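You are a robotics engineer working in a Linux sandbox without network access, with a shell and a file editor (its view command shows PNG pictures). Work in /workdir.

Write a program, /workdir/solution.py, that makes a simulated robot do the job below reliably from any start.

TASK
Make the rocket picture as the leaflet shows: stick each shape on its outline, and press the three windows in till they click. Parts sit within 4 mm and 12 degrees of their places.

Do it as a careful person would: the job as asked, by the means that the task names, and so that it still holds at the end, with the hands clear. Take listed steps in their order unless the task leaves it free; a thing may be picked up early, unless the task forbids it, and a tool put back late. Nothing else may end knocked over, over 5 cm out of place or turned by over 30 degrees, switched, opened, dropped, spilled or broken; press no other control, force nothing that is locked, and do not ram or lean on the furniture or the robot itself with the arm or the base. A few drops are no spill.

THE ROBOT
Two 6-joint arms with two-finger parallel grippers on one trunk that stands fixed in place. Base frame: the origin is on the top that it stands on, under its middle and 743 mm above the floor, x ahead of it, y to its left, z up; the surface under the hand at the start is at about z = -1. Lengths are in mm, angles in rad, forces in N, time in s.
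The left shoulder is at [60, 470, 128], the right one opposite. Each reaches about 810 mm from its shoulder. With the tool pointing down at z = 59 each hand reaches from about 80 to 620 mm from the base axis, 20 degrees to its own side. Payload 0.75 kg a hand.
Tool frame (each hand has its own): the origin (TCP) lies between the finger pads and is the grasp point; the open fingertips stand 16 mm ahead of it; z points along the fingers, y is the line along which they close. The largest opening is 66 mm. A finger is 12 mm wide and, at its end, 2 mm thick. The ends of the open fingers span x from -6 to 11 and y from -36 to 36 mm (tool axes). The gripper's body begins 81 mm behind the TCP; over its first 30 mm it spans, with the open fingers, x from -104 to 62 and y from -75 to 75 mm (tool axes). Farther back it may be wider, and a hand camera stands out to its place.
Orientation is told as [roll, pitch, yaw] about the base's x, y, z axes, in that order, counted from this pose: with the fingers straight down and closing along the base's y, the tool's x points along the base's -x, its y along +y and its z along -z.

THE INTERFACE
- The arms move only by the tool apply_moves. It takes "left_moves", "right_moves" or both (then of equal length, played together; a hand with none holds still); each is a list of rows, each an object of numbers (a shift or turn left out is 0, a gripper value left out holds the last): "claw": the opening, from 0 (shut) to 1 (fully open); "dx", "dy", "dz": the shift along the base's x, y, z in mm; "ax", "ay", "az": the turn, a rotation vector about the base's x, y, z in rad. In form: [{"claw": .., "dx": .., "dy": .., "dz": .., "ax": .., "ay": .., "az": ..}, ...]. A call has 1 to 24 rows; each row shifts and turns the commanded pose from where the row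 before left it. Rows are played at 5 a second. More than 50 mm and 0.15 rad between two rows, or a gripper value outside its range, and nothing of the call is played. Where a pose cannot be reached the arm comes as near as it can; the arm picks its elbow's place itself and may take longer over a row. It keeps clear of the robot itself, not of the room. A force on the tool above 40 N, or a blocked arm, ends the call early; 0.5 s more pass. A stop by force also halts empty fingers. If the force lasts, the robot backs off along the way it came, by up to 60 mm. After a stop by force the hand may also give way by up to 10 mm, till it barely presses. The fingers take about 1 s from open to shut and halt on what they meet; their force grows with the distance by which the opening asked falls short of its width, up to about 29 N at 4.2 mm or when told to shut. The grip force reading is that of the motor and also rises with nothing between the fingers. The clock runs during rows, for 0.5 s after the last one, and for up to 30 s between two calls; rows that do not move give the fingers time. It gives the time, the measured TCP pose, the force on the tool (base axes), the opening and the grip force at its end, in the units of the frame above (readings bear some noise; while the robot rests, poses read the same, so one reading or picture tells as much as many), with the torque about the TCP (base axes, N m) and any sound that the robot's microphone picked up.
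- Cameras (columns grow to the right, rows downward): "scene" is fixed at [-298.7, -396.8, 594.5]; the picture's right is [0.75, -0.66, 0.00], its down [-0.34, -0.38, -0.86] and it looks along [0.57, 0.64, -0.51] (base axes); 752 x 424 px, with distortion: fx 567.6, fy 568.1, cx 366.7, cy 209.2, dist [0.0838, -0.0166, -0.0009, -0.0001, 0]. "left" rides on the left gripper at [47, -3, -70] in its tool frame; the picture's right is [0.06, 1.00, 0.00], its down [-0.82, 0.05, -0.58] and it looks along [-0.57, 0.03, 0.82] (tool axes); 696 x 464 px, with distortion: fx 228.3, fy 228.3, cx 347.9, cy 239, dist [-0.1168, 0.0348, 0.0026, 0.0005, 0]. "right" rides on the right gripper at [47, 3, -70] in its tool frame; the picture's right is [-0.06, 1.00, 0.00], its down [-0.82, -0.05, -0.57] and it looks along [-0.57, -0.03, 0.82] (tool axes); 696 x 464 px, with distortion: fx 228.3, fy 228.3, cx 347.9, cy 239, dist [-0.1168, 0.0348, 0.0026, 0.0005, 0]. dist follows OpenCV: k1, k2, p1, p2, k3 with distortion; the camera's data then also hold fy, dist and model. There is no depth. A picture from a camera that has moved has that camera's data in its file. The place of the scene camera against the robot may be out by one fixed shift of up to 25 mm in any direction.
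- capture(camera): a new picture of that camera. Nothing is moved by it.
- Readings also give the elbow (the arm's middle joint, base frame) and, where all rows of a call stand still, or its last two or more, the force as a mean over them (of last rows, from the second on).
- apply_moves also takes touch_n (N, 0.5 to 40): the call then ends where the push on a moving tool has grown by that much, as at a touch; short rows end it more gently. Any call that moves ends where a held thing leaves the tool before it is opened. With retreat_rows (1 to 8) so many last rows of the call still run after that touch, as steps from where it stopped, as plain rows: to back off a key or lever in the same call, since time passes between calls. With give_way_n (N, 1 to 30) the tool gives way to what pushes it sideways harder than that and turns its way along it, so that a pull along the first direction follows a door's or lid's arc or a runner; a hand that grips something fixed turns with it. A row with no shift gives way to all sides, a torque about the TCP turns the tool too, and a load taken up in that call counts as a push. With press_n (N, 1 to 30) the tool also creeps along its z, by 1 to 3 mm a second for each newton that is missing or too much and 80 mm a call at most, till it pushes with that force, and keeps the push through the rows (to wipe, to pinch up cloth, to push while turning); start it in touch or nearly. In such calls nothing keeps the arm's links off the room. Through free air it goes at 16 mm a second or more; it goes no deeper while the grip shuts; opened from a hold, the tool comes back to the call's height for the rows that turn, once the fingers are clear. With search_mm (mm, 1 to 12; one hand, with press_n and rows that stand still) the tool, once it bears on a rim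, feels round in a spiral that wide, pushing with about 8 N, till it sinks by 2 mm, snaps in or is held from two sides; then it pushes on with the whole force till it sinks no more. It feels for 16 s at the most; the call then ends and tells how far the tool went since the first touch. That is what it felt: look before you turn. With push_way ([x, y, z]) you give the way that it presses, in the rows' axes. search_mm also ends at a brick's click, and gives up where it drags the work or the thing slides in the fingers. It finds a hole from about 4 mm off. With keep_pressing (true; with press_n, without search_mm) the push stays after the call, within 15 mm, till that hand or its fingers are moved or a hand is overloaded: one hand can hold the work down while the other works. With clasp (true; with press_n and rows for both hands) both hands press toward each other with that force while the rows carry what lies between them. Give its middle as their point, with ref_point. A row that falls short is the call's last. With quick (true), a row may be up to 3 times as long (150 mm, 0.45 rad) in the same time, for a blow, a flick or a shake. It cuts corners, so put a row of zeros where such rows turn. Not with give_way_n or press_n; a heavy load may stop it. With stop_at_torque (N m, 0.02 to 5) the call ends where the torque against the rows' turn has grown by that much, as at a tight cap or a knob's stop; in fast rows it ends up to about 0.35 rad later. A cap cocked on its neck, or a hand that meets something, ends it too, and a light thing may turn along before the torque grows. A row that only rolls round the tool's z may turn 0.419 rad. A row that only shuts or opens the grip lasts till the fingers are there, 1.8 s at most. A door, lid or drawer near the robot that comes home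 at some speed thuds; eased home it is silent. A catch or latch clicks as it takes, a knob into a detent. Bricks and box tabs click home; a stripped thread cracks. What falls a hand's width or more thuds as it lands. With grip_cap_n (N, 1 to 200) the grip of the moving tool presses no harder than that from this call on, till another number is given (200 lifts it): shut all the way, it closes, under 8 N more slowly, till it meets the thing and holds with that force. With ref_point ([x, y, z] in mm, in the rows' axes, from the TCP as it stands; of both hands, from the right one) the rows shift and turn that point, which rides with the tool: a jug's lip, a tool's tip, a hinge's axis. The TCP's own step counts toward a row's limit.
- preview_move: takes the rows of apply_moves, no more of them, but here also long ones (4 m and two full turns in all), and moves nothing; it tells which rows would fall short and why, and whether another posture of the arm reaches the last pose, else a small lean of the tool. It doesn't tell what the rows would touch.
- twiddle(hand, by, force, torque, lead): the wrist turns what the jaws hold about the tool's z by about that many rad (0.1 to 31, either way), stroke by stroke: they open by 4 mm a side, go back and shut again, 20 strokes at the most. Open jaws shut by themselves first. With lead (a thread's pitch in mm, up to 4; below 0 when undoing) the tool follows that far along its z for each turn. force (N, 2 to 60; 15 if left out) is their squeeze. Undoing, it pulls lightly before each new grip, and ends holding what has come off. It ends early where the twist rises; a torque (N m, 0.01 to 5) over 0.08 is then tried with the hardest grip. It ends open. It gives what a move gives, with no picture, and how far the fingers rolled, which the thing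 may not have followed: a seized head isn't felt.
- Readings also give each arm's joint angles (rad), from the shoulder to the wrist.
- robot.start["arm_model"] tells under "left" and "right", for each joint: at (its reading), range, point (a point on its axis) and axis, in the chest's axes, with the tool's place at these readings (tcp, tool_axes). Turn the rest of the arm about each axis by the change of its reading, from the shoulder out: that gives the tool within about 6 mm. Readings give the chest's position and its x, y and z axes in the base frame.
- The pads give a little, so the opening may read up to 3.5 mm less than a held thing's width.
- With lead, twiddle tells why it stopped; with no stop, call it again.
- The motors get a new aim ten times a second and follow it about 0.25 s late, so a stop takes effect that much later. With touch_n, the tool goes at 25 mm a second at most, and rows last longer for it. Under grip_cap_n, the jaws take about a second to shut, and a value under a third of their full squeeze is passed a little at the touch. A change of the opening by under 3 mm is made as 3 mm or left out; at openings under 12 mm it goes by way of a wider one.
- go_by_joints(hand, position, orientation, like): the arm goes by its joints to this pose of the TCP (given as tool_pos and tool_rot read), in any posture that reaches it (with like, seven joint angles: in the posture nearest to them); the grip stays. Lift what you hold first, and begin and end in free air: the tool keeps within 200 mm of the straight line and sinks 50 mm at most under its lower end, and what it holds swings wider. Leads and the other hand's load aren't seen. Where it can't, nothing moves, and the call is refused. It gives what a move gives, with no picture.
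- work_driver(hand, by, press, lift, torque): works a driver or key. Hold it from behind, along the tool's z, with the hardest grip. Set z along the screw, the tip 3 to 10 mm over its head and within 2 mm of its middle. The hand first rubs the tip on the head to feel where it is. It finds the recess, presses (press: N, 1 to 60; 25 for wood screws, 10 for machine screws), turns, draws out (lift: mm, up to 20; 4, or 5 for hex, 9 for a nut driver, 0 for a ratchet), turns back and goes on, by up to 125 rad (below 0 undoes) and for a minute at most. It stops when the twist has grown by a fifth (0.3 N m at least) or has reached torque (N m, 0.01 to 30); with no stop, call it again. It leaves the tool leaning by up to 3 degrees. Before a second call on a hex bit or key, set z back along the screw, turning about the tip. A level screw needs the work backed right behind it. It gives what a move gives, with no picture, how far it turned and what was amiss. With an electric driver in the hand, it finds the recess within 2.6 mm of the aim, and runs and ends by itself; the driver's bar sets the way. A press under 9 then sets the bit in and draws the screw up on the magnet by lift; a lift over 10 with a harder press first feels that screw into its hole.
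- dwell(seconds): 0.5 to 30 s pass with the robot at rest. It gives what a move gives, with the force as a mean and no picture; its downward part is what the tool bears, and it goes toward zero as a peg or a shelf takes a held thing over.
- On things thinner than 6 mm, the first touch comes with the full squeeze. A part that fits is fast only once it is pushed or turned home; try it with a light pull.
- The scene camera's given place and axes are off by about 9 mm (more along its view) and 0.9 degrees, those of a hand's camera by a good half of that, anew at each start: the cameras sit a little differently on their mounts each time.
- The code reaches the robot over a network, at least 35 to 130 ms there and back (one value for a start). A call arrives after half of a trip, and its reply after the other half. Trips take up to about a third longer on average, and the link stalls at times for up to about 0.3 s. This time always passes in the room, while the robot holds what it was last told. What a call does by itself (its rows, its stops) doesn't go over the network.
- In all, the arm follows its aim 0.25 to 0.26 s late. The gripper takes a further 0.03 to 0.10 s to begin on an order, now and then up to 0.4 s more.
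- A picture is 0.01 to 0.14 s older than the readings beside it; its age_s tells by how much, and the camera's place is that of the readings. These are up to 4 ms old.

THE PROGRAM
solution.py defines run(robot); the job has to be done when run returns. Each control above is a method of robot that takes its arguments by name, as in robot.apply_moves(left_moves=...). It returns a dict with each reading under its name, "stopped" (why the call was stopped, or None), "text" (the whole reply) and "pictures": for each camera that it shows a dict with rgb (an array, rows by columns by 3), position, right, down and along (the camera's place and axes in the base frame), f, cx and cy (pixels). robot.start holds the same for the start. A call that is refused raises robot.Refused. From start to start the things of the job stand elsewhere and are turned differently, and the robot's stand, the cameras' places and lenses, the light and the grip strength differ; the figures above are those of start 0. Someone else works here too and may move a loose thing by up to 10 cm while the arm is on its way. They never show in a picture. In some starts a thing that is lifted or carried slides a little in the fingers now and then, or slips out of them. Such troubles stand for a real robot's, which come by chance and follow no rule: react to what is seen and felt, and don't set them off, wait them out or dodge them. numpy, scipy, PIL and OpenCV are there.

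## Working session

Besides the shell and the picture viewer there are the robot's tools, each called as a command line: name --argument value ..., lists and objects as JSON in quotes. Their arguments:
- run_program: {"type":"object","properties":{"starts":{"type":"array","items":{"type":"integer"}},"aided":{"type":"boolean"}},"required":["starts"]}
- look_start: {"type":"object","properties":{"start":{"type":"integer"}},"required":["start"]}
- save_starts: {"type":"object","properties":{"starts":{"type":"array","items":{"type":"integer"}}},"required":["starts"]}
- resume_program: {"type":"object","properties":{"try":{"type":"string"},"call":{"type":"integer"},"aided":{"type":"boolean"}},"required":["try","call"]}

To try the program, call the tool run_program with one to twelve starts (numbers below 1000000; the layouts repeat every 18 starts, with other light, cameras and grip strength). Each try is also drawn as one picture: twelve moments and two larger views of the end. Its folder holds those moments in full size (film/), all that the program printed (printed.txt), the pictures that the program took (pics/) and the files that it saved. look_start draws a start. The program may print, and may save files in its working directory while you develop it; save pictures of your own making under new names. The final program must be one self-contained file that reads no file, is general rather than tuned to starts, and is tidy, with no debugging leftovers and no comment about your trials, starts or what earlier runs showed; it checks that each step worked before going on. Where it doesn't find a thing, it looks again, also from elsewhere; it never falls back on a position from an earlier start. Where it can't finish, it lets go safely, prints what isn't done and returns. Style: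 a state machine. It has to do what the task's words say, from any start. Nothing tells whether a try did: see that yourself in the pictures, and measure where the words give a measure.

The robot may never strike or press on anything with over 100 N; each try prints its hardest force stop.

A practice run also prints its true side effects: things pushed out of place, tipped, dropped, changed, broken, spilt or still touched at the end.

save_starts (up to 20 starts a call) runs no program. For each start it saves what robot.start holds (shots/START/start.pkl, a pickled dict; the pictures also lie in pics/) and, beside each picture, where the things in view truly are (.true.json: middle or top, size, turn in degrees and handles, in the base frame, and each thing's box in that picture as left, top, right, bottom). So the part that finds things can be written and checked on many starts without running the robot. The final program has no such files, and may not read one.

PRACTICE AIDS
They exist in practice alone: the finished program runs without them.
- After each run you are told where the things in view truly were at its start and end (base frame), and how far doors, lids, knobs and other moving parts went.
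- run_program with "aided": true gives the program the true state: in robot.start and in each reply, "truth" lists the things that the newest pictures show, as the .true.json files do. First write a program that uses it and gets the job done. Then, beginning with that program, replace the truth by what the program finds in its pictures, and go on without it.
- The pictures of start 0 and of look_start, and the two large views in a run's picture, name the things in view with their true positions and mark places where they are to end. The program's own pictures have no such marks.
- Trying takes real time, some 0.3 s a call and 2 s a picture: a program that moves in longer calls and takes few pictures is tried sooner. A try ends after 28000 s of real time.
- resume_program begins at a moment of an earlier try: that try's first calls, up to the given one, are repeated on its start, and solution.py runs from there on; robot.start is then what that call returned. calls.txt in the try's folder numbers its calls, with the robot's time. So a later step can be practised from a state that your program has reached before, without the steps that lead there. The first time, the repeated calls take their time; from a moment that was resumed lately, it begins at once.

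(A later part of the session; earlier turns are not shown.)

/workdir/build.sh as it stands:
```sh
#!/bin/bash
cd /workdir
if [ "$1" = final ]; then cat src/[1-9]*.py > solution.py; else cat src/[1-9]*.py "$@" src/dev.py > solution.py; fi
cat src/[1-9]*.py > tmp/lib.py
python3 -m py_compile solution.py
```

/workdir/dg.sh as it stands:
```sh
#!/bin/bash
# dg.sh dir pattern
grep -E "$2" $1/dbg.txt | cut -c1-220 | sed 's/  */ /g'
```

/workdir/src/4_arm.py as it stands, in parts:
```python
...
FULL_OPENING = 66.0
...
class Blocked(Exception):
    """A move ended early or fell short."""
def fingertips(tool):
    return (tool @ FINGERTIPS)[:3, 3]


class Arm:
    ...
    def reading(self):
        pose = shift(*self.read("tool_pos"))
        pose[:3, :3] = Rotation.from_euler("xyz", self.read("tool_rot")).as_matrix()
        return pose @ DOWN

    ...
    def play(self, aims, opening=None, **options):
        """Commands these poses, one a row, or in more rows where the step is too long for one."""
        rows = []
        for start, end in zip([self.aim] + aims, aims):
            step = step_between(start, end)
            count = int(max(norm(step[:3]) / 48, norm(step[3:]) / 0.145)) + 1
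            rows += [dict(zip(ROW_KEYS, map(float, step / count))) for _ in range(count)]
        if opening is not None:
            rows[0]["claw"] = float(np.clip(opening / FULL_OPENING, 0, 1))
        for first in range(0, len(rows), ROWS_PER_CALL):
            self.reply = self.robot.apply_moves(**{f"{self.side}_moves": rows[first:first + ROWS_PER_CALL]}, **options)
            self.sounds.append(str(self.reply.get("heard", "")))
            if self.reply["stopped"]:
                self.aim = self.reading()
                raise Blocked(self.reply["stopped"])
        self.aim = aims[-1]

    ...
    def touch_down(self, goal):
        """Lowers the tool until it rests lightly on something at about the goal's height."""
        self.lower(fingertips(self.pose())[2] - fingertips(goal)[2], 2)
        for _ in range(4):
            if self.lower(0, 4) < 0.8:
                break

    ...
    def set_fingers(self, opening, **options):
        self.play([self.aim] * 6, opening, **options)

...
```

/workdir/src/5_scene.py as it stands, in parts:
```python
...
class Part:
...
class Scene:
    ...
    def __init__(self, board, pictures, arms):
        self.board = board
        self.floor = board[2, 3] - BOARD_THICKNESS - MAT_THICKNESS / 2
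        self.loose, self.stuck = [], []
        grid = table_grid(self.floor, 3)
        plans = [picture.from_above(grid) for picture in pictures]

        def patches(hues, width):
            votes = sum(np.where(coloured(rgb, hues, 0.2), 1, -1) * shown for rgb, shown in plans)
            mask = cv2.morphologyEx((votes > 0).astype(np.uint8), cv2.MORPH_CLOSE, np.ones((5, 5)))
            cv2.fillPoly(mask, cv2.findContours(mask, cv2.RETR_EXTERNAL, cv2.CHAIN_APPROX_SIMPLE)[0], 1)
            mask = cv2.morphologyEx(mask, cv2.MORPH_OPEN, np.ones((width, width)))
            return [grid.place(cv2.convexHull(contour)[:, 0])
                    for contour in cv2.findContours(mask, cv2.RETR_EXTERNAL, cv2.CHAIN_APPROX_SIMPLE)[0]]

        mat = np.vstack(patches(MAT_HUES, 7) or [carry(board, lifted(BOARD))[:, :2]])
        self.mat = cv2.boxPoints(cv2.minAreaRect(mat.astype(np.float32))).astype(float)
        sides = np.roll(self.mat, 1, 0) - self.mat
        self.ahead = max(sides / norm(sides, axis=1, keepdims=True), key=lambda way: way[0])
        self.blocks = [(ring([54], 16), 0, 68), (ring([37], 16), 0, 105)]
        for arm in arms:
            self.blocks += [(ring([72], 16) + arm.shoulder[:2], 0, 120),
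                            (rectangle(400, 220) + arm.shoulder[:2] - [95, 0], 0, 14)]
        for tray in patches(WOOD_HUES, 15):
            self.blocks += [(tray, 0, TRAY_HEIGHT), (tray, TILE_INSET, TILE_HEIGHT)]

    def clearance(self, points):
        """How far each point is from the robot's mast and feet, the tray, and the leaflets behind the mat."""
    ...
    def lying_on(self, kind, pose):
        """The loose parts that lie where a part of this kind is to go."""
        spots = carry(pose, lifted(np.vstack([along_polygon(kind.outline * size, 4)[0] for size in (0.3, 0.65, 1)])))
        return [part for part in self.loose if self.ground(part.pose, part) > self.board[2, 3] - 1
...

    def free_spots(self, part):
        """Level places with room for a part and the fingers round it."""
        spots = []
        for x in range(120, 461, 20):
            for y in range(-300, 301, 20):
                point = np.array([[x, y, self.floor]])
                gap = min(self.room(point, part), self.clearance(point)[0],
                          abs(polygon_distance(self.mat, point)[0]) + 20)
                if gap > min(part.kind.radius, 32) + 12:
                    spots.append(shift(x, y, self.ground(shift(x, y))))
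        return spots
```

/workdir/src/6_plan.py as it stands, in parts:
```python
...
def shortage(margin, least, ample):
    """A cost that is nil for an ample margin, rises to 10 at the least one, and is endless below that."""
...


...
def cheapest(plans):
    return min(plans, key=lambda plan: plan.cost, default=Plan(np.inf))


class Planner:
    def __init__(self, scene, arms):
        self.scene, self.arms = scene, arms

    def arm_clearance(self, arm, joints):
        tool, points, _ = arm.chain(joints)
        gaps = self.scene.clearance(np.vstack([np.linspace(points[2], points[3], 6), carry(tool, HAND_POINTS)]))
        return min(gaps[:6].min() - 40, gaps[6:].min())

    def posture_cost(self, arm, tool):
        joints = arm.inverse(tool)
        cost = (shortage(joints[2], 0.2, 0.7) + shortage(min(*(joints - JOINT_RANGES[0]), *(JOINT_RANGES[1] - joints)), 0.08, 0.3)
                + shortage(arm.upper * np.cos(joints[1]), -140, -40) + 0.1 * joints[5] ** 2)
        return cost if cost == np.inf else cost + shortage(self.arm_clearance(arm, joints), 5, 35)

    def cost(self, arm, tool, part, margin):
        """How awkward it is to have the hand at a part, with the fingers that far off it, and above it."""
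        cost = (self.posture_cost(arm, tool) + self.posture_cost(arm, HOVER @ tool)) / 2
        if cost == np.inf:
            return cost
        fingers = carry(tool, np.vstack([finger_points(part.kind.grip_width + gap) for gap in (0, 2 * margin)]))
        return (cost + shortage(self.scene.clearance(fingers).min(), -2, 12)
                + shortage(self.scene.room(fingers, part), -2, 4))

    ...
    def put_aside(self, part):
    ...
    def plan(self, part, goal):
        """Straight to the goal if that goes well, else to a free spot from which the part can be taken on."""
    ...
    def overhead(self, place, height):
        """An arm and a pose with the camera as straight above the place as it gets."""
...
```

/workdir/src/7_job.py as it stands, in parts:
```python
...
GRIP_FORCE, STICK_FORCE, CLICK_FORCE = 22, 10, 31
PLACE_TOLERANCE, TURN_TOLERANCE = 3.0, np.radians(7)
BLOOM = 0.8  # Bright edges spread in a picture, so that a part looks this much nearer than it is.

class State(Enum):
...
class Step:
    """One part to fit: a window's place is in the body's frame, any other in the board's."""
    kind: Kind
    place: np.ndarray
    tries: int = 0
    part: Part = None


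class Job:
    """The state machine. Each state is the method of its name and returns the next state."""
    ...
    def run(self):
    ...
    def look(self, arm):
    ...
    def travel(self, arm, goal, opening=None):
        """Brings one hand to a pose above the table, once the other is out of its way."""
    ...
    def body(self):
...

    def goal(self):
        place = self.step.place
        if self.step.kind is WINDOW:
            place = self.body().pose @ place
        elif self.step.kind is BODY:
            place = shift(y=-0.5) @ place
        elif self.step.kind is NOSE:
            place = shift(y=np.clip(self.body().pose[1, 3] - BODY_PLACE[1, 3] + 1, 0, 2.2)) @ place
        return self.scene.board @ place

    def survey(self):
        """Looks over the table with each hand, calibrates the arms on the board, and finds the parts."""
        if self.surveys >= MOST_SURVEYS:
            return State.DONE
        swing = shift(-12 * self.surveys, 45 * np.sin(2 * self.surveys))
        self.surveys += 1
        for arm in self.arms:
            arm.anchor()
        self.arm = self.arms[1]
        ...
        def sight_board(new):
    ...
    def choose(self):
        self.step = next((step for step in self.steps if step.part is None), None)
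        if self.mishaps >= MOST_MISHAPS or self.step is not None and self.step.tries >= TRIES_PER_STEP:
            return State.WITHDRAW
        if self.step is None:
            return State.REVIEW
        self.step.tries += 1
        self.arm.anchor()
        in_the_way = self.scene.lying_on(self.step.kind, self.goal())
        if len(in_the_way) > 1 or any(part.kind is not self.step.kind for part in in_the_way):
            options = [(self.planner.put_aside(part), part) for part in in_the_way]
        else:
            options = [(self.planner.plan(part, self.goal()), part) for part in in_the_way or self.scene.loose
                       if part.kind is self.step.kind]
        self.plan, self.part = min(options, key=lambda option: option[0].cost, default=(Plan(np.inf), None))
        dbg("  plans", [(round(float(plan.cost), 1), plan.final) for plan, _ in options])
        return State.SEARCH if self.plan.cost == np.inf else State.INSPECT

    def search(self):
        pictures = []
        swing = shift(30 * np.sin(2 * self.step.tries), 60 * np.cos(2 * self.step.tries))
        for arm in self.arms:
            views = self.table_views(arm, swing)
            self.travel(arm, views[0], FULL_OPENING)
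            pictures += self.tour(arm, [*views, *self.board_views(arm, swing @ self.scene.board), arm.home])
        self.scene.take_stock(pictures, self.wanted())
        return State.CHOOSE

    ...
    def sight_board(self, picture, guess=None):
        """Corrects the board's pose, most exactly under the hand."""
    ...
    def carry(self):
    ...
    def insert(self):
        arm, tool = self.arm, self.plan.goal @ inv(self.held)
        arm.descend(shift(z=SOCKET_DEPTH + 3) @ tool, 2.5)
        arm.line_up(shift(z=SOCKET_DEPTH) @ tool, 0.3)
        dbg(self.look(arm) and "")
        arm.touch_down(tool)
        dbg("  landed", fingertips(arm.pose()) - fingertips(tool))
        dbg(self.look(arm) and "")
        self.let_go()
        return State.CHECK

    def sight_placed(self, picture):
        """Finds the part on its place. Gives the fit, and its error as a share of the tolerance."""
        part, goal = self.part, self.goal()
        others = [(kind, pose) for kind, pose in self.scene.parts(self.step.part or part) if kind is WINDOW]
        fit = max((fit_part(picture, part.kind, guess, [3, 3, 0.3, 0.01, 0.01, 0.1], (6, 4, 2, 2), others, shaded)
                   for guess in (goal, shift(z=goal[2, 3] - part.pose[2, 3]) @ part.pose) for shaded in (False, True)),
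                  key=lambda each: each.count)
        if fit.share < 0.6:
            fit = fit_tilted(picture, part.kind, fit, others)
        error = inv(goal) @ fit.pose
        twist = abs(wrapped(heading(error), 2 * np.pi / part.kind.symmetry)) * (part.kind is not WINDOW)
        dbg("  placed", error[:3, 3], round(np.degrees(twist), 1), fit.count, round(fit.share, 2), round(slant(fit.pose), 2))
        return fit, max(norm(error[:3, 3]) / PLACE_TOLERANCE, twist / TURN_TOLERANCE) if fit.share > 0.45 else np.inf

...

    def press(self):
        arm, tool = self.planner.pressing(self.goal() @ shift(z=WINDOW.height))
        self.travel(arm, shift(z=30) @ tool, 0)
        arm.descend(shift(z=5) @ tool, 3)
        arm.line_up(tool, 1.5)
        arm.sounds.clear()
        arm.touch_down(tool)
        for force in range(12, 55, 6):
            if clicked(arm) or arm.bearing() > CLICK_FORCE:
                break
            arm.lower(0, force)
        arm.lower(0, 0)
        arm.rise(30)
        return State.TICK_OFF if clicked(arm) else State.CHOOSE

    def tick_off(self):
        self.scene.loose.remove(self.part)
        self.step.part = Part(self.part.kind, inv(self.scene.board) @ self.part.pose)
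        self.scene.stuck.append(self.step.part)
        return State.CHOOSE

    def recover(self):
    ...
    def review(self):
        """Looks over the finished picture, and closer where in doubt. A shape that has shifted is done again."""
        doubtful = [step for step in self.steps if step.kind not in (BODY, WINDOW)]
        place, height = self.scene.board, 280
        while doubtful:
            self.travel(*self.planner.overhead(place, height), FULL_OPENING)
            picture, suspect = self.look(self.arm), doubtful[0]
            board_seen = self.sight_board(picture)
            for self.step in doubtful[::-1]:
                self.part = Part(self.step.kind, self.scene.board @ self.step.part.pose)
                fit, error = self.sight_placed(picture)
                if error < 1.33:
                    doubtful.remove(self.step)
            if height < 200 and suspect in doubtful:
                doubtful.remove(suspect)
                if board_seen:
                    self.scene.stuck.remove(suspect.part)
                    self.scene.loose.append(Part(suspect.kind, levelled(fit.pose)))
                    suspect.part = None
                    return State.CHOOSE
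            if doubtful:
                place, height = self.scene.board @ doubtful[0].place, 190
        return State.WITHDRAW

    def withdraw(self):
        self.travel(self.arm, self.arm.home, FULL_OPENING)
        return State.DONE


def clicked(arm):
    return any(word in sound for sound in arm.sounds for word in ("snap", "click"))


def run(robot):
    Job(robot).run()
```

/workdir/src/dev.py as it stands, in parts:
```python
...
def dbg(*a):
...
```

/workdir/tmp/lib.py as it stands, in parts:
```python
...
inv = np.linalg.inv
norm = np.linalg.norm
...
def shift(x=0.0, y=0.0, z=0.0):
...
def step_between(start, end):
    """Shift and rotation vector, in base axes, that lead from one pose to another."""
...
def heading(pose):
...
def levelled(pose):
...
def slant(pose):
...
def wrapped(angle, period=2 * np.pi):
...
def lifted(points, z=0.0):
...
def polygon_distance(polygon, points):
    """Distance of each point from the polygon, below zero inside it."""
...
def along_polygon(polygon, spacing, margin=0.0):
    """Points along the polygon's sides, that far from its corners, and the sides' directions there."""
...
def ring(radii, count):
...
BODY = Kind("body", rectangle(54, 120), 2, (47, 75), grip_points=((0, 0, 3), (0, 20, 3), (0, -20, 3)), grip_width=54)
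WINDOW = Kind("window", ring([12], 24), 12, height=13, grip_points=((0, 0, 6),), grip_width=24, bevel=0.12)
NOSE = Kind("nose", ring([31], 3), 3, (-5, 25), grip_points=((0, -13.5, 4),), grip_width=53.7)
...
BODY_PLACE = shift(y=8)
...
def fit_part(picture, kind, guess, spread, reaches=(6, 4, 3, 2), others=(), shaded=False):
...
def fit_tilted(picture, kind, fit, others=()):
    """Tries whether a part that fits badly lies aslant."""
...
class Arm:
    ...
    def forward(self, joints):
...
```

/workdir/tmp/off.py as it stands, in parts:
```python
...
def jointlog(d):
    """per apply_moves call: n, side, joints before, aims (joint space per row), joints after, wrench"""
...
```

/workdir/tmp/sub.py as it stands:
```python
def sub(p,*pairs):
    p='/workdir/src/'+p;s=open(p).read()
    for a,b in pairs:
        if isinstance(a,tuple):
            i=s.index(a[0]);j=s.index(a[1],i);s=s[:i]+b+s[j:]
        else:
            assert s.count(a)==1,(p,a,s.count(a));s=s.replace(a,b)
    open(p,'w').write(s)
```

```bash
cd /workdir/tmp && cp -r ../src ../src_v19 && cat > s30.py <<'E'
from sub import sub
sub('4_arm.py',
('''            if self.reply["stopped"]:
                self.aim = self.reading()
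                raise Blocked(self.reply["stopped"])
''','''            if self.reply["stopped"] or "out of reach" in self.reply["text"]:
                self.aim = self.reading()
                raise Blocked(self.reply["stopped"] or "out of reach")
'''))
sub('5_scene.py',
('''            self.blocks += [(ring([72], 16) + arm.shoulder[:2], 0, 120),
''','''            self.blocks += [(ring([76], 16) + arm.shoulder[:2], 0, 120),
                            (ring([101], 16) + arm.shoulder[:2] + [8, 0], 0, 94),
'''),
('''    def free_spots(self, part):''','''    def neighbours(self, part):
        """The loose parts that lie so near to this one that they may be in the fingers' way."""
        rim = carry(part.pose, lifted(along_polygon(part.kind.outline, 4)[0]))
        return [other for other in self.loose if other is not part
                and polygon_distance(other.kind.outline, carry(inv(other.pose), rim)).min() < 12]

    def free_spots(self, part):'''))
sub('6_plan.py',
('''class Planner:
    def __init__(self, scene, arms):
        self.scene, self.arms = scene, arms
''','''class Planner:
    """Chooses arms, grips, views and ways that are in easy reach and clear of the scene."""

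    def __init__(self, scene, arms):
        self.scene, self.arms = scene, arms
        self.tried = []

    def note(self, plan):
        """Makes the poses of a plan dearer, so that another is chosen should it fail."""
        self.tried += [(plan.arm, pose @ plan.grip) for pose in (plan.source, plan.goal)]
'''),
('''        return (cost + shortage(self.scene.clearance(fingers).min(), -2, 12)
''','''        repeats = sum(other is arm and norm(step_between(pose, tool) / np.repeat([25, 0.15], 3)) < 1
                      for other, pose in self.tried)
        return (cost + 0.3 * repeats ** 4 + shortage(self.scene.clearance(fingers).min(), -2, 12)
'''))
sub('7_job.py',
('PLACE_TOLERANCE, TURN_TOLERANCE = 3.0, np.radians(7)\n','''PLACE_TOLERANCE, TURN_TOLERANCE = 4.0, np.radians(12)
NEAT, PASSABLE = 0.6, 0.87  # Errors as shares of the tolerance: what is asked at first, and what may stay in the end.
'''),
('''    tries: int = 0
    part''','''    tries: int = 0
    misses: int = 0
    part'''),
(('    def goal(self):','    def survey(self):'),'''    def place_of(self, step):
        return self.scene.board @ (self.body().pose @ step.place if step.kind is WINDOW else step.place)

    def goal(self):
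        """Where to aim the present part. Body and nose are set a little apart, to leave room for the fingers."""
        offset = 0.0
        if self.step.kind is BODY:
            offset = -0.8
        elif self.step.kind is NOSE:
            offset = np.clip(self.body().pose[1, 3] - BODY_PLACE[1, 3] + 1, 0, 2.2)
        return self.place_of(self.step) @ shift(y=offset)

'''),
(('        in_the_way = self.scene.lying_on','    def search(self):'),'''        in_the_way = self.scene.lying_on(self.step.kind, self.goal())
        parts = in_the_way or [part for part in self.scene.loose if part.kind is self.step.kind]
        if len(in_the_way) > 1 or any(part.kind is not self.step.kind for part in in_the_way):
            plans = {part: self.planner.put_aside(part) for part in parts}
        else:
            plans = {part: self.planner.plan(part, self.goal()) for part in parts}
        if cheapest(plans.values()).cost == np.inf:
            plans = {other: self.planner.put_aside(other) for part in parts for other in self.scene.neighbours(part)}
        dbg("  plans", [(round(float(plan.cost), 1), plan.final) for plan in plans.values()])
        if cheapest(plans.values()).cost == np.inf:
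            return State.SEARCH
        self.part, self.plan = min(plans.items(), key=lambda item: item[1].cost)
        self.planner.note(self.plan)
        return State.INSPECT

'''),
('''        dbg(self.look(arm) and "")
        arm.touch_down(tool)
        dbg("  landed", fingertips(arm.pose()) - fingertips(tool))
        dbg(self.look(arm) and "")
''','''        for each in self.arms:
            each.sounds.clear()
        arm.touch_down(tool)
        dbg("  landed", fingertips(arm.pose()) - fingertips(tool))
'''),
(('    def sight_placed(self, picture):','    def press(self):'),'''    def sight_placed(self, picture, step, guess):
        """Finds a step's part near its place. Gives its pose, and its error as a share of the tolerance."""
        kind, place = step.kind, self.place_of(step)
        others = [each for each in self.scene.parts(self.part) if each[0] is WINDOW]
        fit = max((fit_part(picture, kind, pose, [3, 3, 0.3, 0.01, 0.01, 0.1], (6, 4, 2, 2), others, shaded)
                   for pose in (place, shift(z=place[2, 3] - guess[2, 3]) @ guess) for shaded in (False, True)),
                  key=lambda each: each.count)
        if fit.share < 0.6:
            fit = fit_tilted(picture, kind, fit, others)
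        error = inv(place @ shift(z=kind.height)) @ fit.pose @ shift(z=kind.height)
        twist = abs(wrapped(heading(error), 2 * np.pi / kind.symmetry)) * (kind is not WINDOW)
        dbg("  placed", error[:3, 3], round(np.degrees(twist), 1), fit.count, round(fit.share, 2), round(slant(fit.pose), 2), kind.name)
        if fit.share < 0.45:
            return guess, np.inf
        return levelled(fit.pose), max(norm(error[:3, 3]) / PLACE_TOLERANCE, twist / TURN_TOLERANCE)

    def look_down_on(self, place, height):
        self.travel(*self.planner.overhead(place, height), FULL_OPENING)
        return self.look(self.arm)

    def check(self):
        """Looks whether the part lies on its place; if not, it is taken up again."""
        self.arm.set_fingers(FULL_OPENING)
        for height in (None, 170):
            picture = self.look_down_on(self.goal(), height) if height else self.look(self.arm)
            self.sight_board(picture)
            self.part.pose, error = self.sight_placed(picture, self.step, self.part.pose)
            if error < np.inf:
                break
        if error > np.interp(self.step.misses, (0, 4), (NEAT, PASSABLE)):
            self.step.misses += 1
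            return State.CHOOSE
        return State.PRESS if self.part.kind is WINDOW else State.TICK_OFF

    def clicked(self):
        return any(word in sound for arm in self.arms for sound in arm.sounds for word in ("snap", "click"))

'''),
('        arm.sounds.clear()\n',''),
('if clicked(arm) or','if self.clicked() or'),
('if clicked(arm) else','if self.clicked() else'),
('''        self.scene.stuck.append(self.step.part)
''','''        self.scene.stuck.append(self.step.part)
        self.planner.tried.clear()
'''),
(('        doubtful = [step','    def withdraw'),'''        def judged(picture, step):
            return self.sight_placed(picture, step, self.scene.board @ step.part.pose)

        whole = self.look_down_on(self.scene.board, 280)
        self.sight_board(whole)
        doubtful = [step for step in self.steps if step.kind not in (BODY, WINDOW) and judged(whole, step)[1] > PASSABLE]
        for step in doubtful:
            close = self.look_down_on(self.place_of(step), 190)
            board_seen = self.sight_board(close)
            pose, error = judged(close, step)
            if board_seen and error > PASSABLE:
                self.scene.stuck.remove(step.part)
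                self.scene.loose.append(Part(step.kind, pose))
                step.part = None
                return State.CHOOSE
        return State.WITHDRAW

'''),
(('def clicked(arm):','def run(robot)'),''))
E
python3 s30.py && cat > e22.py <<'E'

_goal = Job.goal
def _g(self):
    g = _goal(self)
    if self.step.misses == 0 and (self.step.kind in (BODY, NOSE) or self.step is self.steps[2]): g = g @ shift(3.5, 0, 0)
    return g
Job.goal = _g
E
cd .. && ./build.sh tmp/e22.py
```

```text
(no output)
```

run_program --starts '[26,31,32,33,34,35]' --aided true

```text
start 26: the program ran to its end; ended at 880 s after 474 calls; force stops 0; side effects: none; picture: runs/022_start26/film.png
truly, at the start (base frame, mm): picture board middle [301.0, 129.0, -6.0], turned -86.0 degrees; rocket body middle [257.0, 271.0, -3.0], turned -84.0 degrees; nose cone middle [366.0, -73.0, -3.0], turned -91.0 degrees; flame shape middle [303.0, 371.0, -3.0], turned -114.0 degrees; flame shape middle [228.0, 473.0, -4.0], turned 174.0 degrees; flame shape middle [49.0, 156.0, -4.0], turned -84.0 degrees; flame shape middle [263.0, -92.0, -3.0], turned 55.0 degrees; star shape middle [270.0, -226.0, -4.0], turned 101.0 degrees; star shape middle [190.0, 354.0, -3.0], turned 92.0 degrees; star shape middle [143.0, -68.0, -4.0], turned -139.0 degrees; star shape middle [369.0, 301.0, -3.0], turned -68.0 degrees; window disc middle [234.0, -147.0, -1.0], turned 175.0 degrees; window disc middle [360.0, -141.0, -1.0], turned -60.0 degrees; window disc middle [123.0, 273.0, -3.0], turned -109.0 degrees; leaflet middle [573.0, 148.0, 123.0], turned -83.0 degrees; letter tile middle [321.0, -274.0, 18.0], turned -86.0 degrees
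truly, at the end (base frame, mm): picture board middle [300.0, 128.0, -6.0], turned -86.0 degrees; rocket body middle [257.0, 271.0, -3.0], turned -84.0 degrees; nose cone middle [366.0, -73.0, -3.0], turned -91.0 degrees; flame shape middle [214.0, 136.0, 1.0], turned -95.0 degrees; flame shape middle [228.0, 473.0, -4.0], turned 174.0 degrees; flame shape middle [216.0, 108.0, 1.0], turned -76.0 degrees; flame shape middle [214.0, 157.0, 1.0], turned -112.0 degrees; star shape middle [270.0, -226.0, -4.0], turned 101.0 degrees; star shape middle [190.0, 354.0, -3.0], turned 92.0 degrees; star shape middle [143.0, -68.0, -4.0], turned -139.0 degrees; star shape middle [369.0, 301.0, -3.0], turned -68.0 degrees; window disc middle [234.0, -147.0, -1.0], turned 175.0 degrees; window disc middle [360.0, -141.0, -1.0], turned -60.0 degrees; window disc middle [123.0, 273.0, -3.0], turned -109.0 degrees; letter tile middle [331.0, -398.0, 18.0], turned -86.0 degrees; letter tile middle [246.0, -404.0, 18.0], turned -86.0 degrees
Not done: flame, flame, body, window, window, window, nose, pink star, green star, blue star, gold star
JUDGE 2/13 r151.3/2!! n208.6/5!! f0.7/0 f310.8/73!! f0.7/1 f5.6/1!! s282.3/29!! s193.5/34!! s185.8/19!! s101.0/18!! w275.3/5!! w272.6/5!! w208.0/3!!

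start 31: the program ran to its end; ended at 1246 s after 641 calls; force stops 0; side effects: none; picture: runs/022_start31/film.png
truly, at the start (base frame, mm): picture board middle [349.0, 56.0, -2.0], turned -89.0 degrees; rocket body middle [348.0, 249.0, 1.0], turned 26.0 degrees; nose cone middle [172.0, -147.0, -1.0], turned -81.0 degrees; flame shape middle [140.0, 186.0, -1.0], turned 44.0 degrees; flame shape middle [461.0, 268.0, 1.0], turned 145.0 degrees; flame shape middle [304.0, -307.0, -1.0], turned -11.0 degrees; flame shape middle [97.0, -31.0, -1.0], turned 82.0 degrees; star shape middle [411.0, -149.0, 1.0], turned 105.0 degrees; star shape middle [327.0, 371.0, -1.0], turned 146.0 degrees; star shape middle [263.0, -147.0, 1.0], turned 132.0 degrees; star shape middle [436.0, 348.0, 1.0], turned -91.0 degrees; window disc middle [175.0, 77.0, 1.0], turned 109.0 degrees; window disc middle [356.0, -154.0, 2.0], turned -155.0 degrees; window disc middle [431.0, -300.0, 1.0], turned -104.0 degrees; leaflet middle [611.0, 63.0, 127.0], turned -89.0 degrees; letter tile middle [337.0, -368.0, 21.0], turned -90.0 degrees
truly, at the end (base frame, mm): picture board middle [350.0, 53.0, -2.0], turned -88.0 degrees; rocket body middle [348.0, 249.0, 1.0], turned 26.0 degrees; nose cone middle [172.0, -147.0, -1.0], turned -81.0 degrees; flame shape middle [266.0, 62.0, 5.0], turned -98.0 degrees; flame shape middle [265.0, 87.0, 5.0], turned -115.0 degrees; flame shape middle [266.0, 36.0, 5.0], turned -80.0 degrees; flame shape middle [266.0, 89.0, 15.0], turned -116.0 degrees; star shape middle [411.0, -149.0, 1.0], turned 105.0 degrees; star shape middle [327.0, 371.0, -1.0], turned 146.0 degrees; star shape middle [263.0, -147.0,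 1.0], turned 132.0 degrees; star shape middle [436.0, 348.0, 1.0], turned -91.0 degrees; window disc middle [175.0, 77.0, 1.0], turned 109.0 degrees; window disc middle [356.0, -154.0, 2.0], turned -155.0 degrees; window disc middle [431.0, -300.0, 1.0], turned -104.0 degrees; letter tile middle [337.0, -430.0, 21.0], turned -90.0 degrees; letter tile middle [337.0, -368.0, 21.0], turned -90.0 degrees
Stopped in STICK: the hand is held up
Stopped in STICK: the hand is held up
Not done: flame, body, window, window, window, nose, pink star, green star, blue star, gold star
JUDGE 3/13 r196.0/66!! n339.4/7!! f1.9/1 f3.7/0 f0.5/1 f1.5/1!! s136.0/23!! s251.1/18!! s143.2/4!! s223.9/3!! w147.2/3!! w207.3/4!! w356.3/3!!

start 32: the program ran to its end; ended at 1011 s after 557 calls; force stops 0; side effects: none; picture: runs/022_start32/film.png
truly, at the start (base frame, mm): picture board middle [326.0, 66.0, -2.0], turned -94.0 degrees; rocket body middle [338.0, 256.0, 1.0], turned -81.0 degrees; nose cone middle [215.0, -231.0, 1.0], turned 59.0 degrees; flame shape middle [47.0, 241.0, 0.0], turned -25.0 degrees; flame shape middle [435.0, 211.0, 1.0], turned 13.0 degrees; flame shape middle [119.0, -64.0, 0.0], turned -62.0 degrees; flame shape middle [76.0, 148.0, 0.0], turned -52.0 degrees; star shape middle [305.0, -149.0, 1.0], turned -16.0 degrees; star shape middle [227.0, 270.0, 1.0], turned -43.0 degrees; star shape middle [188.0, -159.0, 1.0], turned -15.0 degrees; star shape middle [109.0, 58.0, 0.0], turned 106.0 degrees; window disc middle [280.0, -274.0, 1.0], turned -97.0 degrees; window disc middle [221.0, -56.0, 3.0], turned -61.0 degrees; window disc middle [296.0, -97.0, 3.0], turned -23.0 degrees; leaflet middle [576.0, 25.0, 127.0],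 turned -92.0 degrees; letter tile middle [281.0, -331.0, 22.0], turned -93.0 degrees
truly, at the end (base frame, mm): picture board middle [326.0, 65.0, -2.0], turned -94.0 degrees; rocket body middle [338.0, 256.0, 1.0], turned -81.0 degrees; nose cone middle [215.0, -231.0, 1.0], turned 59.0 degrees; flame shape middle [244.0, 85.0, 5.0], turned -103.0 degrees; flame shape middle [248.0, 110.0, 15.0], turned -122.0 degrees; flame shape middle [244.0, 109.0, 5.0], turned -121.0 degrees; flame shape middle [239.0, 58.0, 5.0], turned -85.0 degrees; star shape middle [305.0, -149.0, 1.0], turned -16.0 degrees; star shape middle [227.0, 270.0, 1.0], turned -43.0 degrees; star shape middle [188.0, -159.0, 1.0], turned -15.0 degrees; star shape middle [109.0, 58.0, 0.0], turned 106.0 degrees; window disc middle [280.0, -274.0, 1.0], turned -97.0 degrees; window disc middle [221.0, -56.0, 3.0], turned -61.0 degrees; window disc middle [296.0, -97.0, 3.0], turned -23.0 degrees; letter tile middle [362.0, -428.0, 22.0], turned -93.0 degrees; letter tile middle [275.0, -455.0, 22.0], turned -93.0 degrees
Not done: flame, body, window, window, window, nose, pink star, green star, blue star, gold star
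JUDGE 3/13 r191.6/13!! n349.9/33!! f1.6/0 f1.5/1!! f3.4/0 f1.7/0 s147.8/6!! s178.5/21!! s192.0/7!! s196.4/16!! w341.5/3!! w144.2/5!! w164.1/5!!

start 33: the program ran to its end; ended at 560 s after 277 calls; force stops 0; side effects: none; picture: runs/022_start33/film.png
truly, at the start (base frame, mm): picture board middle [319.0, 42.0, -4.0], turned -76.0 degrees; rocket body middle [333.0, 231.0, -1.0], turned -51.0 degrees; nose cone middle [398.0, -119.0, -1.0], turned -163.0 degrees; flame shape middle [162.0, 277.0, -1.0], turned 57.0 degrees; flame shape middle [225.0, 455.0, -3.0], turned -23.0 degrees; flame shape middle [115.0, -82.0, -3.0], turned 126.0 degrees; flame shape middle [98.0, 35.0, -3.0], turned 94.0 degrees; star shape middle [315.0, -105.0, -1.0], turned 8.0 degrees; star shape middle [233.0, 322.0, -1.0], turned -133.0 degrees; star shape middle [166.0, -133.0, -3.0], turned -51.0 degrees; star shape middle [87.0, 238.0, -3.0], turned -20.0 degrees; window disc middle [265.0, -228.0, 0.0], turned -156.0 degrees; window disc middle [253.0, -145.0, 0.0], turned -77.0 degrees; window disc middle [319.0, -218.0, 0.0], turned -1.0 degrees; leaflet middle [597.0, 111.0, 125.0], turned -79.0 degrees; letter tile middle [380.0, -319.0, 19.0], turned -80.0 degrees
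truly, at the end (base frame, mm): picture board middle [318.0, 41.0, -4.0], turned -76.0 degrees; rocket body middle [333.0, 231.0, -1.0], turned -51.0 degrees; nose cone middle [398.0, -119.0, -1.0], turned -163.0 degrees; flame shape middle [232.0, 33.0, 3.0], turned -85.0 degrees; flame shape middle [226.0, 455.0, -3.0], turned -22.0 degrees; flame shape middle [241.0, 7.0, 3.0], turned -68.0 degrees; flame shape middle [228.0, 55.0, 3.0], turned -103.0 degrees; star shape middle [315.0, -105.0, -1.0], turned 8.0 degrees; star shape middle [233.0, 322.0, -1.0], turned -133.0 degrees; star shape middle [166.0, -133.0, -3.0], turned -51.0 degrees; star shape middle [87.0, 238.0, -3.0], turned -20.0 degrees; window disc middle [265.0, -228.0, 0.0], turned -156.0 degrees; window disc middle [253.0, -145.0, 0.0], turned -77.0 degrees; window disc middle [319.0, -218.0, 0.0], turned -1.0 degrees; letter tile middle [318.0, -456.0, 19.0], turned -80.0 degrees; letter tile middle [307.0, -395.0, 19.0], turned -80.0 degrees
Stopped in PICK: the hand is held up
Stopped in PICK: out of reach
Stopped in PICK: the hand is held up
Stopped in PICK: the hand is held up
Stopped in STICK: the hand is held up
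Stopped in STICK: the hand is held up
Stopped in PICK: out of reach
Not done: flame, flame, body, window, window, window, nose, pink star, green star, blue star, gold star
JUDGE 2/13 r188.2/25!! n173.4/33!! f0.9/0 f394.8/81!! f1.9/1 f5.3/0!! s74.2/12!! s226.4/15!! s178.6/25!! s258.3/16!! w262.8/4!! w182.3/4!! w253.5/4!!

start 34: the program ran to its end; ended at 1105 s after 602 calls; force stops 0; side effects: none; picture: runs/022_start34/film.png
truly, at the start (base frame, mm): picture board middle [288.0, 66.0, 3.0], turned -77.0 degrees; rocket body middle [-15.0, 268.0, 5.0], turned -12.0 degrees; nose cone middle [373.0, -106.0, 6.0], turned -154.0 degrees; flame shape middle [186.0, 277.0, 6.0], turned -145.0 degrees; flame shape middle [294.0, 280.0, 6.0], turned 51.0 degrees; flame shape middle [37.0, 129.0, 5.0], turned 56.0 degrees; flame shape middle [92.0, -97.0, 5.0], turned -116.0 degrees; star shape middle [342.0, -192.0, 6.0], turned -130.0 degrees; star shape middle [190.0, 184.0, 6.0], turned -39.0 degrees; star shape middle [236.0, -137.0, 6.0], turned -178.0 degrees; star shape middle [124.0, 283.0, 6.0], turned -161.0 degrees; window disc middle [392.0, -277.0, 6.0], turned -58.0 degrees; window disc middle [477.0, -169.0, 8.0], turned 70.0 degrees; window disc middle [73.0, 10.0, 6.0], turned -6.0 degrees; leaflet middle [561.0, 132.0, 133.0], turned -77.0 degrees; letter tile middle [285.0, -348.0, 27.0], turned -77.0 degrees
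truly, at the end (base frame, mm): picture board middle [288.0, 65.0, 3.0], turned -77.0 degrees; rocket body middle [-15.0, 268.0, 5.0], turned -12.0 degrees; nose cone middle [373.0, -106.0, 6.0], turned -154.0 degrees; flame shape middle [203.0, 59.0, 10.0], turned -86.0 degrees; flame shape middle [207.0, 34.0, 10.0], turned -68.0 degrees; flame shape middle [200.0, 84.0, 20.0], turned -104.0 degrees; flame shape middle [199.0, 83.0, 10.0], turned -103.0 degrees; star shape middle [342.0, -192.0, 6.0], turned -130.0 degrees; star shape middle [190.0, 184.0, 6.0], turned -39.0 degrees; star shape middle [236.0, -137.0, 6.0], turned -178.0 degrees; star shape middle [124.0, 283.0, 6.0], turned -161.0 degrees; window disc middle [392.0, -277.0, 6.0], turned -58.0 degrees; window disc middle [477.0, -169.0, 8.0], turned 70.0 degrees; window disc middle [73.0, 10.0, 6.0], turned -6.0 degrees; letter tile middle [299.0, -408.0, 27.0], turned -77.0 degrees; letter tile middle [313.0, -468.0, 27.0], turned -77.0 degrees
Not done: flame, body, window, window, window, nose, pink star, green star, blue star, gold star
JUDGE 3/13 r370.2/65!! n183.3/43!! f0.6/0 f2.0/0 f2.1/0!! f2.8/1 s191.9/19!! s105.9/34!! s134.2/29!! s218.9/12!! w357.0/3!! w283.7/5!! w191.9/3!!

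start 35: the program ran to its end; ended at 922 s after 497 calls; force stops 0; side effects: none; picture: runs/022_start35/film.png
truly, at the start (base frame, mm): picture board middle [336.0, 72.0, 1.0], turned -86.0 degrees; rocket body middle [307.0, 287.0, 4.0], turned 16.0 degrees; nose cone middle [454.0, -116.0, 4.0], turned 123.0 degrees; flame shape middle [179.0, 279.0, 4.0], turned -173.0 degrees; flame shape middle [396.0, 411.0, 4.0], turned 2.0 degrees; flame shape middle [289.0, -152.0, 4.0], turned 39.0 degrees; flame shape middle [128.0, -184.0, 3.0], turned 165.0 degrees; star shape middle [372.0, -89.0, 4.0], turned 163.0 degrees; star shape middle [312.0, 430.0, 3.0], turned -51.0 degrees; star shape middle [326.0, -237.0, 4.0], turned 31.0 degrees; star shape middle [205.0, 430.0, 3.0], turned 0.0 degrees; window disc middle [93.0, 57.0, 4.0], turned 123.0 degrees; window disc middle [134.0, 129.0, 4.0], turned -134.0 degrees; window disc middle [415.0, -198.0, 6.0], turned -21.0 degrees; letter tile middle [273.0, -337.0, 25.0], turned -86.0 degrees; letter tile middle [358.0, -330.0, 25.0], turned -86.0 degrees
truly, at the end (base frame, mm): picture board middle [336.0, 69.0, 1.0], turned -85.0 degrees; rocket body middle [307.0, 287.0, 4.0], turned 16.0 degrees; nose cone middle [454.0, -116.0, 4.0], turned 123.0 degrees; flame shape middle [252.0, 76.0, 8.0], turned -95.0 degrees; flame shape middle [248.0, 101.0, 8.0], turned -112.0 degrees; flame shape middle [252.0, 48.0, 8.0], turned -77.0 degrees; flame shape middle [251.0, 101.0, 18.0], turned -113.0 degrees; star shape middle [372.0, -89.0, 4.0], turned 163.0 degrees; star shape middle [312.0, 430.0, 3.0], turned -51.0 degrees; star shape middle [326.0, -237.0, 4.0], turned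 31.0 degrees; star shape middle [205.0, 430.0, 3.0], turned 0.0 degrees; window disc middle [93.0, 57.0, 4.0], turned 123.0 degrees; window disc middle [134.0, 129.0, 4.0], turned -134.0 degrees; window disc middle [415.0, -198.0, 6.0], turned -21.0 degrees; letter tile middle [367.0, -454.0, 25.0], turned -86.0 degrees; letter tile middle [283.0, -460.0, 25.0], turned -86.0 degrees
Not done: flame, flame, body, window, window, window, nose, pink star, green star, blue star, gold star
JUDGE 3/13 r220.4/79!! n192.3/32!! f1.8/1 f2.8/0 f0.8/1 f1.1/1!! s100.4/32!! s290.8/34!! s235.9/28!! s319.2/13!! w213.3/3!! w183.1/3!! w273.0/5!!
```

```bash
cd /workdir && ./dg.sh runs/022_start34 'plans|placed|TICK|seen flame|crossing|grip|!!|SEARCH|LOOK_ROUND|STICK' | sed -n 20,75p
```

```text
[84] crossing [-0.9 -0.5 2.04] 0.25 1.7
[86] grip 12.0 17.8 0.0
[89] STICK flame
[100] placed [-0.98 -1.5 -0. ] 1.2 47 0.89 0.0 flame
[100] TICK_OFF flame
[101] plans [(3.7, True), (3.2, True)]
[105] seen flame [ 0.52 -0.14 0.37 -4.88 -7.37 -0.54] 0.8
[107] seen flame [-0.37 1.44 -1.83 -0.2 0.22 0.32] 0.89
[107] crossing [-0.71 0.01 1.06] 0.36 -0.4
[109] grip 12.0 18.1 0.0
[112] STICK flame
[122] placed [3.54 0.2 0. ] 0.1 53 1.0 0.0 flame
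[123] plans [(3.0, True)]
[125] seen flame [-0.38 0.12 -0.37 0.09 0.67 0.34] 0.7
[127] LOOK_ROUND flame
[131] SEARCH flame
[163] plans [(2.1, True)]
[167] seen flame [ 1. 0.84 -2.2 0.15 -0.66 0.31] 0.84
[169] seen flame [-0.26 -0.16 0.03 0. -0. -0.28] 0.93
[169] crossing [ 0. 0.16 -0.02] 0.15 -2.2
[171] grip 12.0 18.1 0.2
[176] STICK flame
[188] placed [ 0.91 -0.13 0.55] 1.7 52 0.68 0.24 flame
[188] TICK_OFF flame
[189] plans []
[189] SEARCH flame
[221] plans []
[221] SEARCH flame
[254] plans []
[254] SEARCH flame
[287] plans []
[287] SEARCH flame
[320] plans []
[320] SEARCH flame
[353] plans []
[353] SEARCH flame
[386] plans [(12.8, True)]
[389] LOOK_ROUND flame
[393] SEARCH flame
[427] plans [(5.4, True)]
[430] LOOK_ROUND flame
[434] SEARCH flame
[468] plans []
[468] SEARCH flame
[501] plans []
[501] SEARCH flame
[534] plans []
[534] SEARCH flame
[567] plans []
[567] SEARCH flame
```

```bash
cd /workdir && ./dg.sh runs/022_start26 'plans|placed|TICK|seen flame|crossing|grip|!!|SEARCH|LOOK_ROUND|STICK' | sed -n 20,60p; echo; ./dg.sh runs/022_start33 'plans|placed|TICK|descend|crossing|grip|!!|SEARCH|LOOK_ROUND|STICK|>>' | sed -n 24,85p
```

```text
[79] crossing [-0.02 0.01 0.05] 0.0 -0.2
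[82] grip 12.1 18.7 0.2
[86] STICK flame
[100] placed [ 4.78 1.09 -0.01] 0.3 58 1.0 0.0 flame
[101] plans [(8.1, True)]
[104] seen flame [-1.75 0.17 -1.22 0.1 0.62 0.12] 0.69
[106] LOOK_ROUND flame
[110] SEARCH flame
[142] plans []
[142] SEARCH flame
[175] plans []
[175] SEARCH flame
[208] plans []
[208] SEARCH flame
[241] plans []
[241] SEARCH flame
[274] plans []
[274] SEARCH flame
[307] plans []
[307] SEARCH flame
[340] plans []
[340] SEARCH flame
[373] plans []
[373] SEARCH flame
[406] plans []
[406] SEARCH flame
[439] plans []
[439] SEARCH flame

[104] plans [(6.1, True)]
[106] LOOK_ROUND flame
[114] SEARCH flame
[147] plans [(13.0, True)]
[153] crossing [0.3 1. 1.74] 0.0 -0.8
[154] plans [(13.1, True)]
[158] crossing [0.84 2.24 2.21] 0.01 -0.6
[159] descend [-1.56 -0.96 -7.36]
[160] descend [-1.53 -1.37 -7.14]
[161] descend [ 0.33 -0.62 -9.35]
[162] descend [ 0.49 -0.21 -8.66]
[163] descend [ 0.29 -0.1 -8.36]
[163] !! stopped the hand is held up
[166] plans [(13.7, True)]
[170] crossing [0.66 1.84 2.06] 0.17 -0.7
[171] >> {'left hand out of reach, approached as far as the arm can': "row 8 (row 8: the arm would meet the robot's body; short by 3.0 mm and 0.0 rad)"}
[171] !! stopped out of reach
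[174] plans [(13.9, True)]
[179] crossing [-0.11 -0.06 0.32] 0.14 -1.9
[180] descend [-2.1 -0.54 -1.22]
[181] descend [ 1.03 -0.84 -5.69]
[182] descend [-0.02 -0.55 -3.94]
[183] descend [ 0.31 -0.23 -4.65]
[184] descend [-0.37 -0.04 -5.24]
[184] !! stopped the hand is held up
[187] plans [(14.2, True)]
[191] crossing [ 0.04 -0.02 1.46] 0.04 -1.4
[192] descend [-2.03 -1.3 -1.67]
[193] descend [ 0.24 0.5 -4.61]
[194] descend [-2.07 -0.87 -3.89]
[195] descend [-0.78 0.64 -5.06]
[196] descend [ 0.54 0.9 -5.8 ]
[196] !! stopped the hand is held up
[199] plans [(16.8, True)]
[203] crossing [0.13 0.21 1.61] 0.04 -0.6
[204] descend [-2.82 -1.62 -0.14]
[205] descend [ 0.07 -0.27 -0.23]
[206] grip 12.0 21.1 0.6
[210] STICK flame
[211] descend [-2.07 1.03 -5.58]
[212] descend [-2.13 0.35 -5.5 ]
[213] descend [ 0.58 -0.06 -5.55]
[214] descend [ 0.28 -0.3 -5.46]
[215] descend [ 0.17 0.16 -5.46]
[215] !! stopped the hand is held up
[220] descend [-3.23 -2.82 0.27]
[221] descend [-0.89 -0.75 0.06]
[227] plans [(9.4, True)]
[233] crossing [0.27 0.8 1.55] 0.04 -0.5
[234] plans [(18.3, True)]
[239] crossing [-0.1 -0.03 0.05] 0.11 -1.9
[240] descend [-1.84 -1.1 -0.01]
[241] descend [-1.83 -1.62 0.42]
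[242] grip 12.0 22.2 0.6
[246] STICK flame
[247] descend [-2.41 1.13 -4.89]
[248] descend [-1.12 0.24 -4.54]
[249] descend [ 0.52 -0.04 -4.71]
[250] descend [ 0.11 -0.02 -4.68]
[250] !! stopped the hand is held up
[255] descend [-2.6 -2.08 -0.13]
[261] plans [(14.9, True)]
```

```bash
cd /workdir && ./dg.sh runs/022_start34 '.' | awk '/^\[171\]/{f=1} /^\[189\]/{f=0} f' | head -30; cd tmp; cat > q26.py <<'E'
from off import *
J=jointlog('/workdir/runs/022_start33')
for n,a,q0,A,q1,w,ja in J:
    if n in (157,159,160,163,180,181,184,192,193,204,205,211,215):
        p=a.forward(q1);print(n,'q',q1,'aim-q',(A[-2]-q1)*1000,'F',w[:3],'tip',fingertips(p),'z',p[:3,2],'x',p[:3,0])
E
timeout 100 python3 q26.py
```

```text
[171] grip 12.0 18.1 0.2
[172] CARRY flame
[175] travel [-0.96 0.52 -0.18 0.2 0.23 -0.17]
[176] held [-0.21 -0.27 0.51 0.07 -0.05 0.02] 27 0.75 12.0
[176] board [-0.08 0.02 -0.06 -0.02 0.08 -0.16] 107 0.8
[176] STICK flame
[177] descend [-2.25 0.95 -3.67]
[178] descend [ 0.87 1.02 -3.41]
[179] descend [ 0.32 1.15 -3.32]
[179] line [ 1.23 -0.73]
[180] line [ 0.63 -0.07]
[181] lower 8.0 2 [-1.78 4.68 15.56] [ 0.27 -0.28 -0.21]
[182] lower 0 4 [-0.89 1.69 12.64] [-0.21 -0.4 0.1 ]
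[183] lower 0 10 [-0.59 1.17 15.24] [ 0.27 -0.26 0.02]
[183] landed [ 0.66 -2.83 7.94]
[184] lower 0 0 [ 0.91 -2.27 2.72] [ 0.55 -0.73 0.01]
[186] CHECK flame
[188] board [ 1.77 0.04 -0.03 -0.01 0.21 0.27] 323 0.96
[188] placed [ 0.91 -0.13 0.55] 1.7 52 0.68 0.24 flame
[188] TICK_OFF flame
[188] CHOOSE flame
157 q [ 0.4  -1.49  2.31 -0.37  1.22  2.62] aim-q [  8.75 -14.63   0.53   4.05   4.77   9.23] F [ 1.2  0.7 -0.4] tip [219.87 460.24  29.31] z [-0.24 -0.48 -0.85] x [ 0.35  0.77 -0.53]
159 q [ 0.4  -1.38  2.34 -0.39  1.1   2.68] aim-q [  0.1   28.87   5.44  -9.28 -30.44  26.76] F [ 0.2  0.  -2. ] tip [218.53 459.81  -0.88] z [-0.25 -0.48 -0.84] x [ 0.35  0.77 -0.54]
160 q [ 0.4  -1.38  2.34 -0.39  1.1   2.68] aim-q [ -0.07  31.24  10.7  -13.83 -37.32  28.29] F [ 1.2  0.4 -0.4] tip [218.51 460.24  -1.08] z [-0.25 -0.47 -0.84] x [ 0.35  0.77 -0.53]
163 q [ 0.4  -1.39  2.35 -0.39  1.1   2.68] aim-q [ -2.    55.91  10.87 -21.21 -61.55  41.35] F [-2.5 -0.8 -0.8] tip [216.69 459.03   0.13] z [-0.25 -0.48 -0.84] x [ 0.35  0.77 -0.54]
180 q [ 0.33 -1.47  2.39 -0.31  0.95 -0.58] aim-q [ 0.71  1.68  3.4  -1.83 -7.17  8.54] F [-1.2 -0.4  0. ] tip [224.52 468.22  -6.25] z [-0.17 -0.32 -0.93] x [-0.39 -0.85  0.36]
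181 q [ 0.33 -1.5   2.39 -0.29  0.97 -0.59] aim-q [  1.1   28.16   3.04 -15.1  -28.97  21.26] F [ 0.1  0.9 -0.4] tip [221.5  468.73  -1.8 ] z [-0.17 -0.31 -0.94] x [-0.4  -0.85  0.35]
184 q [ 0.33 -1.49  2.39 -0.3   0.96 -0.59] aim-q [ -2.75  41.66   8.11 -15.1  -47.21  24.16] F [-0.1  0.4 -0.8] tip [222.85 467.86  -2.27] z [-0.17 -0.32 -0.93] x [-0.39 -0.85  0.36]
192 q [ 0.33 -1.47  2.39 -0.3   0.95 -0.59] aim-q [ 1.21  4.62  4.21 -7.13 -8.46 15.97] F [-0.7  0.3 -0.3] tip [224.53 468.88  -5.88] z [-0.17 -0.31 -0.93] x [-0.39 -0.85  0.36]
193 q [ 0.33 -1.48  2.39 -0.31  0.97 -0.59] aim-q [ -0.85  18.38   5.47  -6.48 -28.89  17.39] F [-1.6 -0.4 -0.2] tip [222.19 467.19  -3.02] z [-0.17 -0.32 -0.93] x [-0.39 -0.85  0.36]
204 q [ 0.45 -1.32  2.31 -0.38  1.08 -0.43] aim-q [ 0.35 -1.63  4.54 -2.56 -2.02 11.43] F [ 2.4  0.8 -1. ] tip [223.33 468.82  -6.73] z [-0.25 -0.48 -0.84] x [-0.35 -0.77  0.54]
205 q [ 0.45 -1.33  2.32 -0.38  1.08 -0.42] aim-q [-0.1   1.79 -0.01 -3.28 -2.3   9.38] F [-0.8 -0.4  0.1] tip [220.4  467.52  -6.62] z [-0.25 -0.48 -0.84] x [-0.35 -0.77  0.54]
211 q [-1.   -0.62  1.   -0.33  1.59 -0.69] aim-q [-1.42 -0.16  2.7  -2.3  -7.81  7.78] F [-1.7  4.   3.4] tip [240.72  58.45   7.14] z [-0.47  0.14 -0.87] x [-0.84  0.21  0.5 ]
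215 q [-1.   -0.63  1.02 -0.33  1.59 -0.68] aim-q [ -2.9   10.44   2.27   2.35 -18.49   9.77] F [-1.5  2.9  9.1] tip [238.46  59.41   6.98] z [-0.48  0.14 -0.87] x [-0.84  0.21  0.5 ]
```

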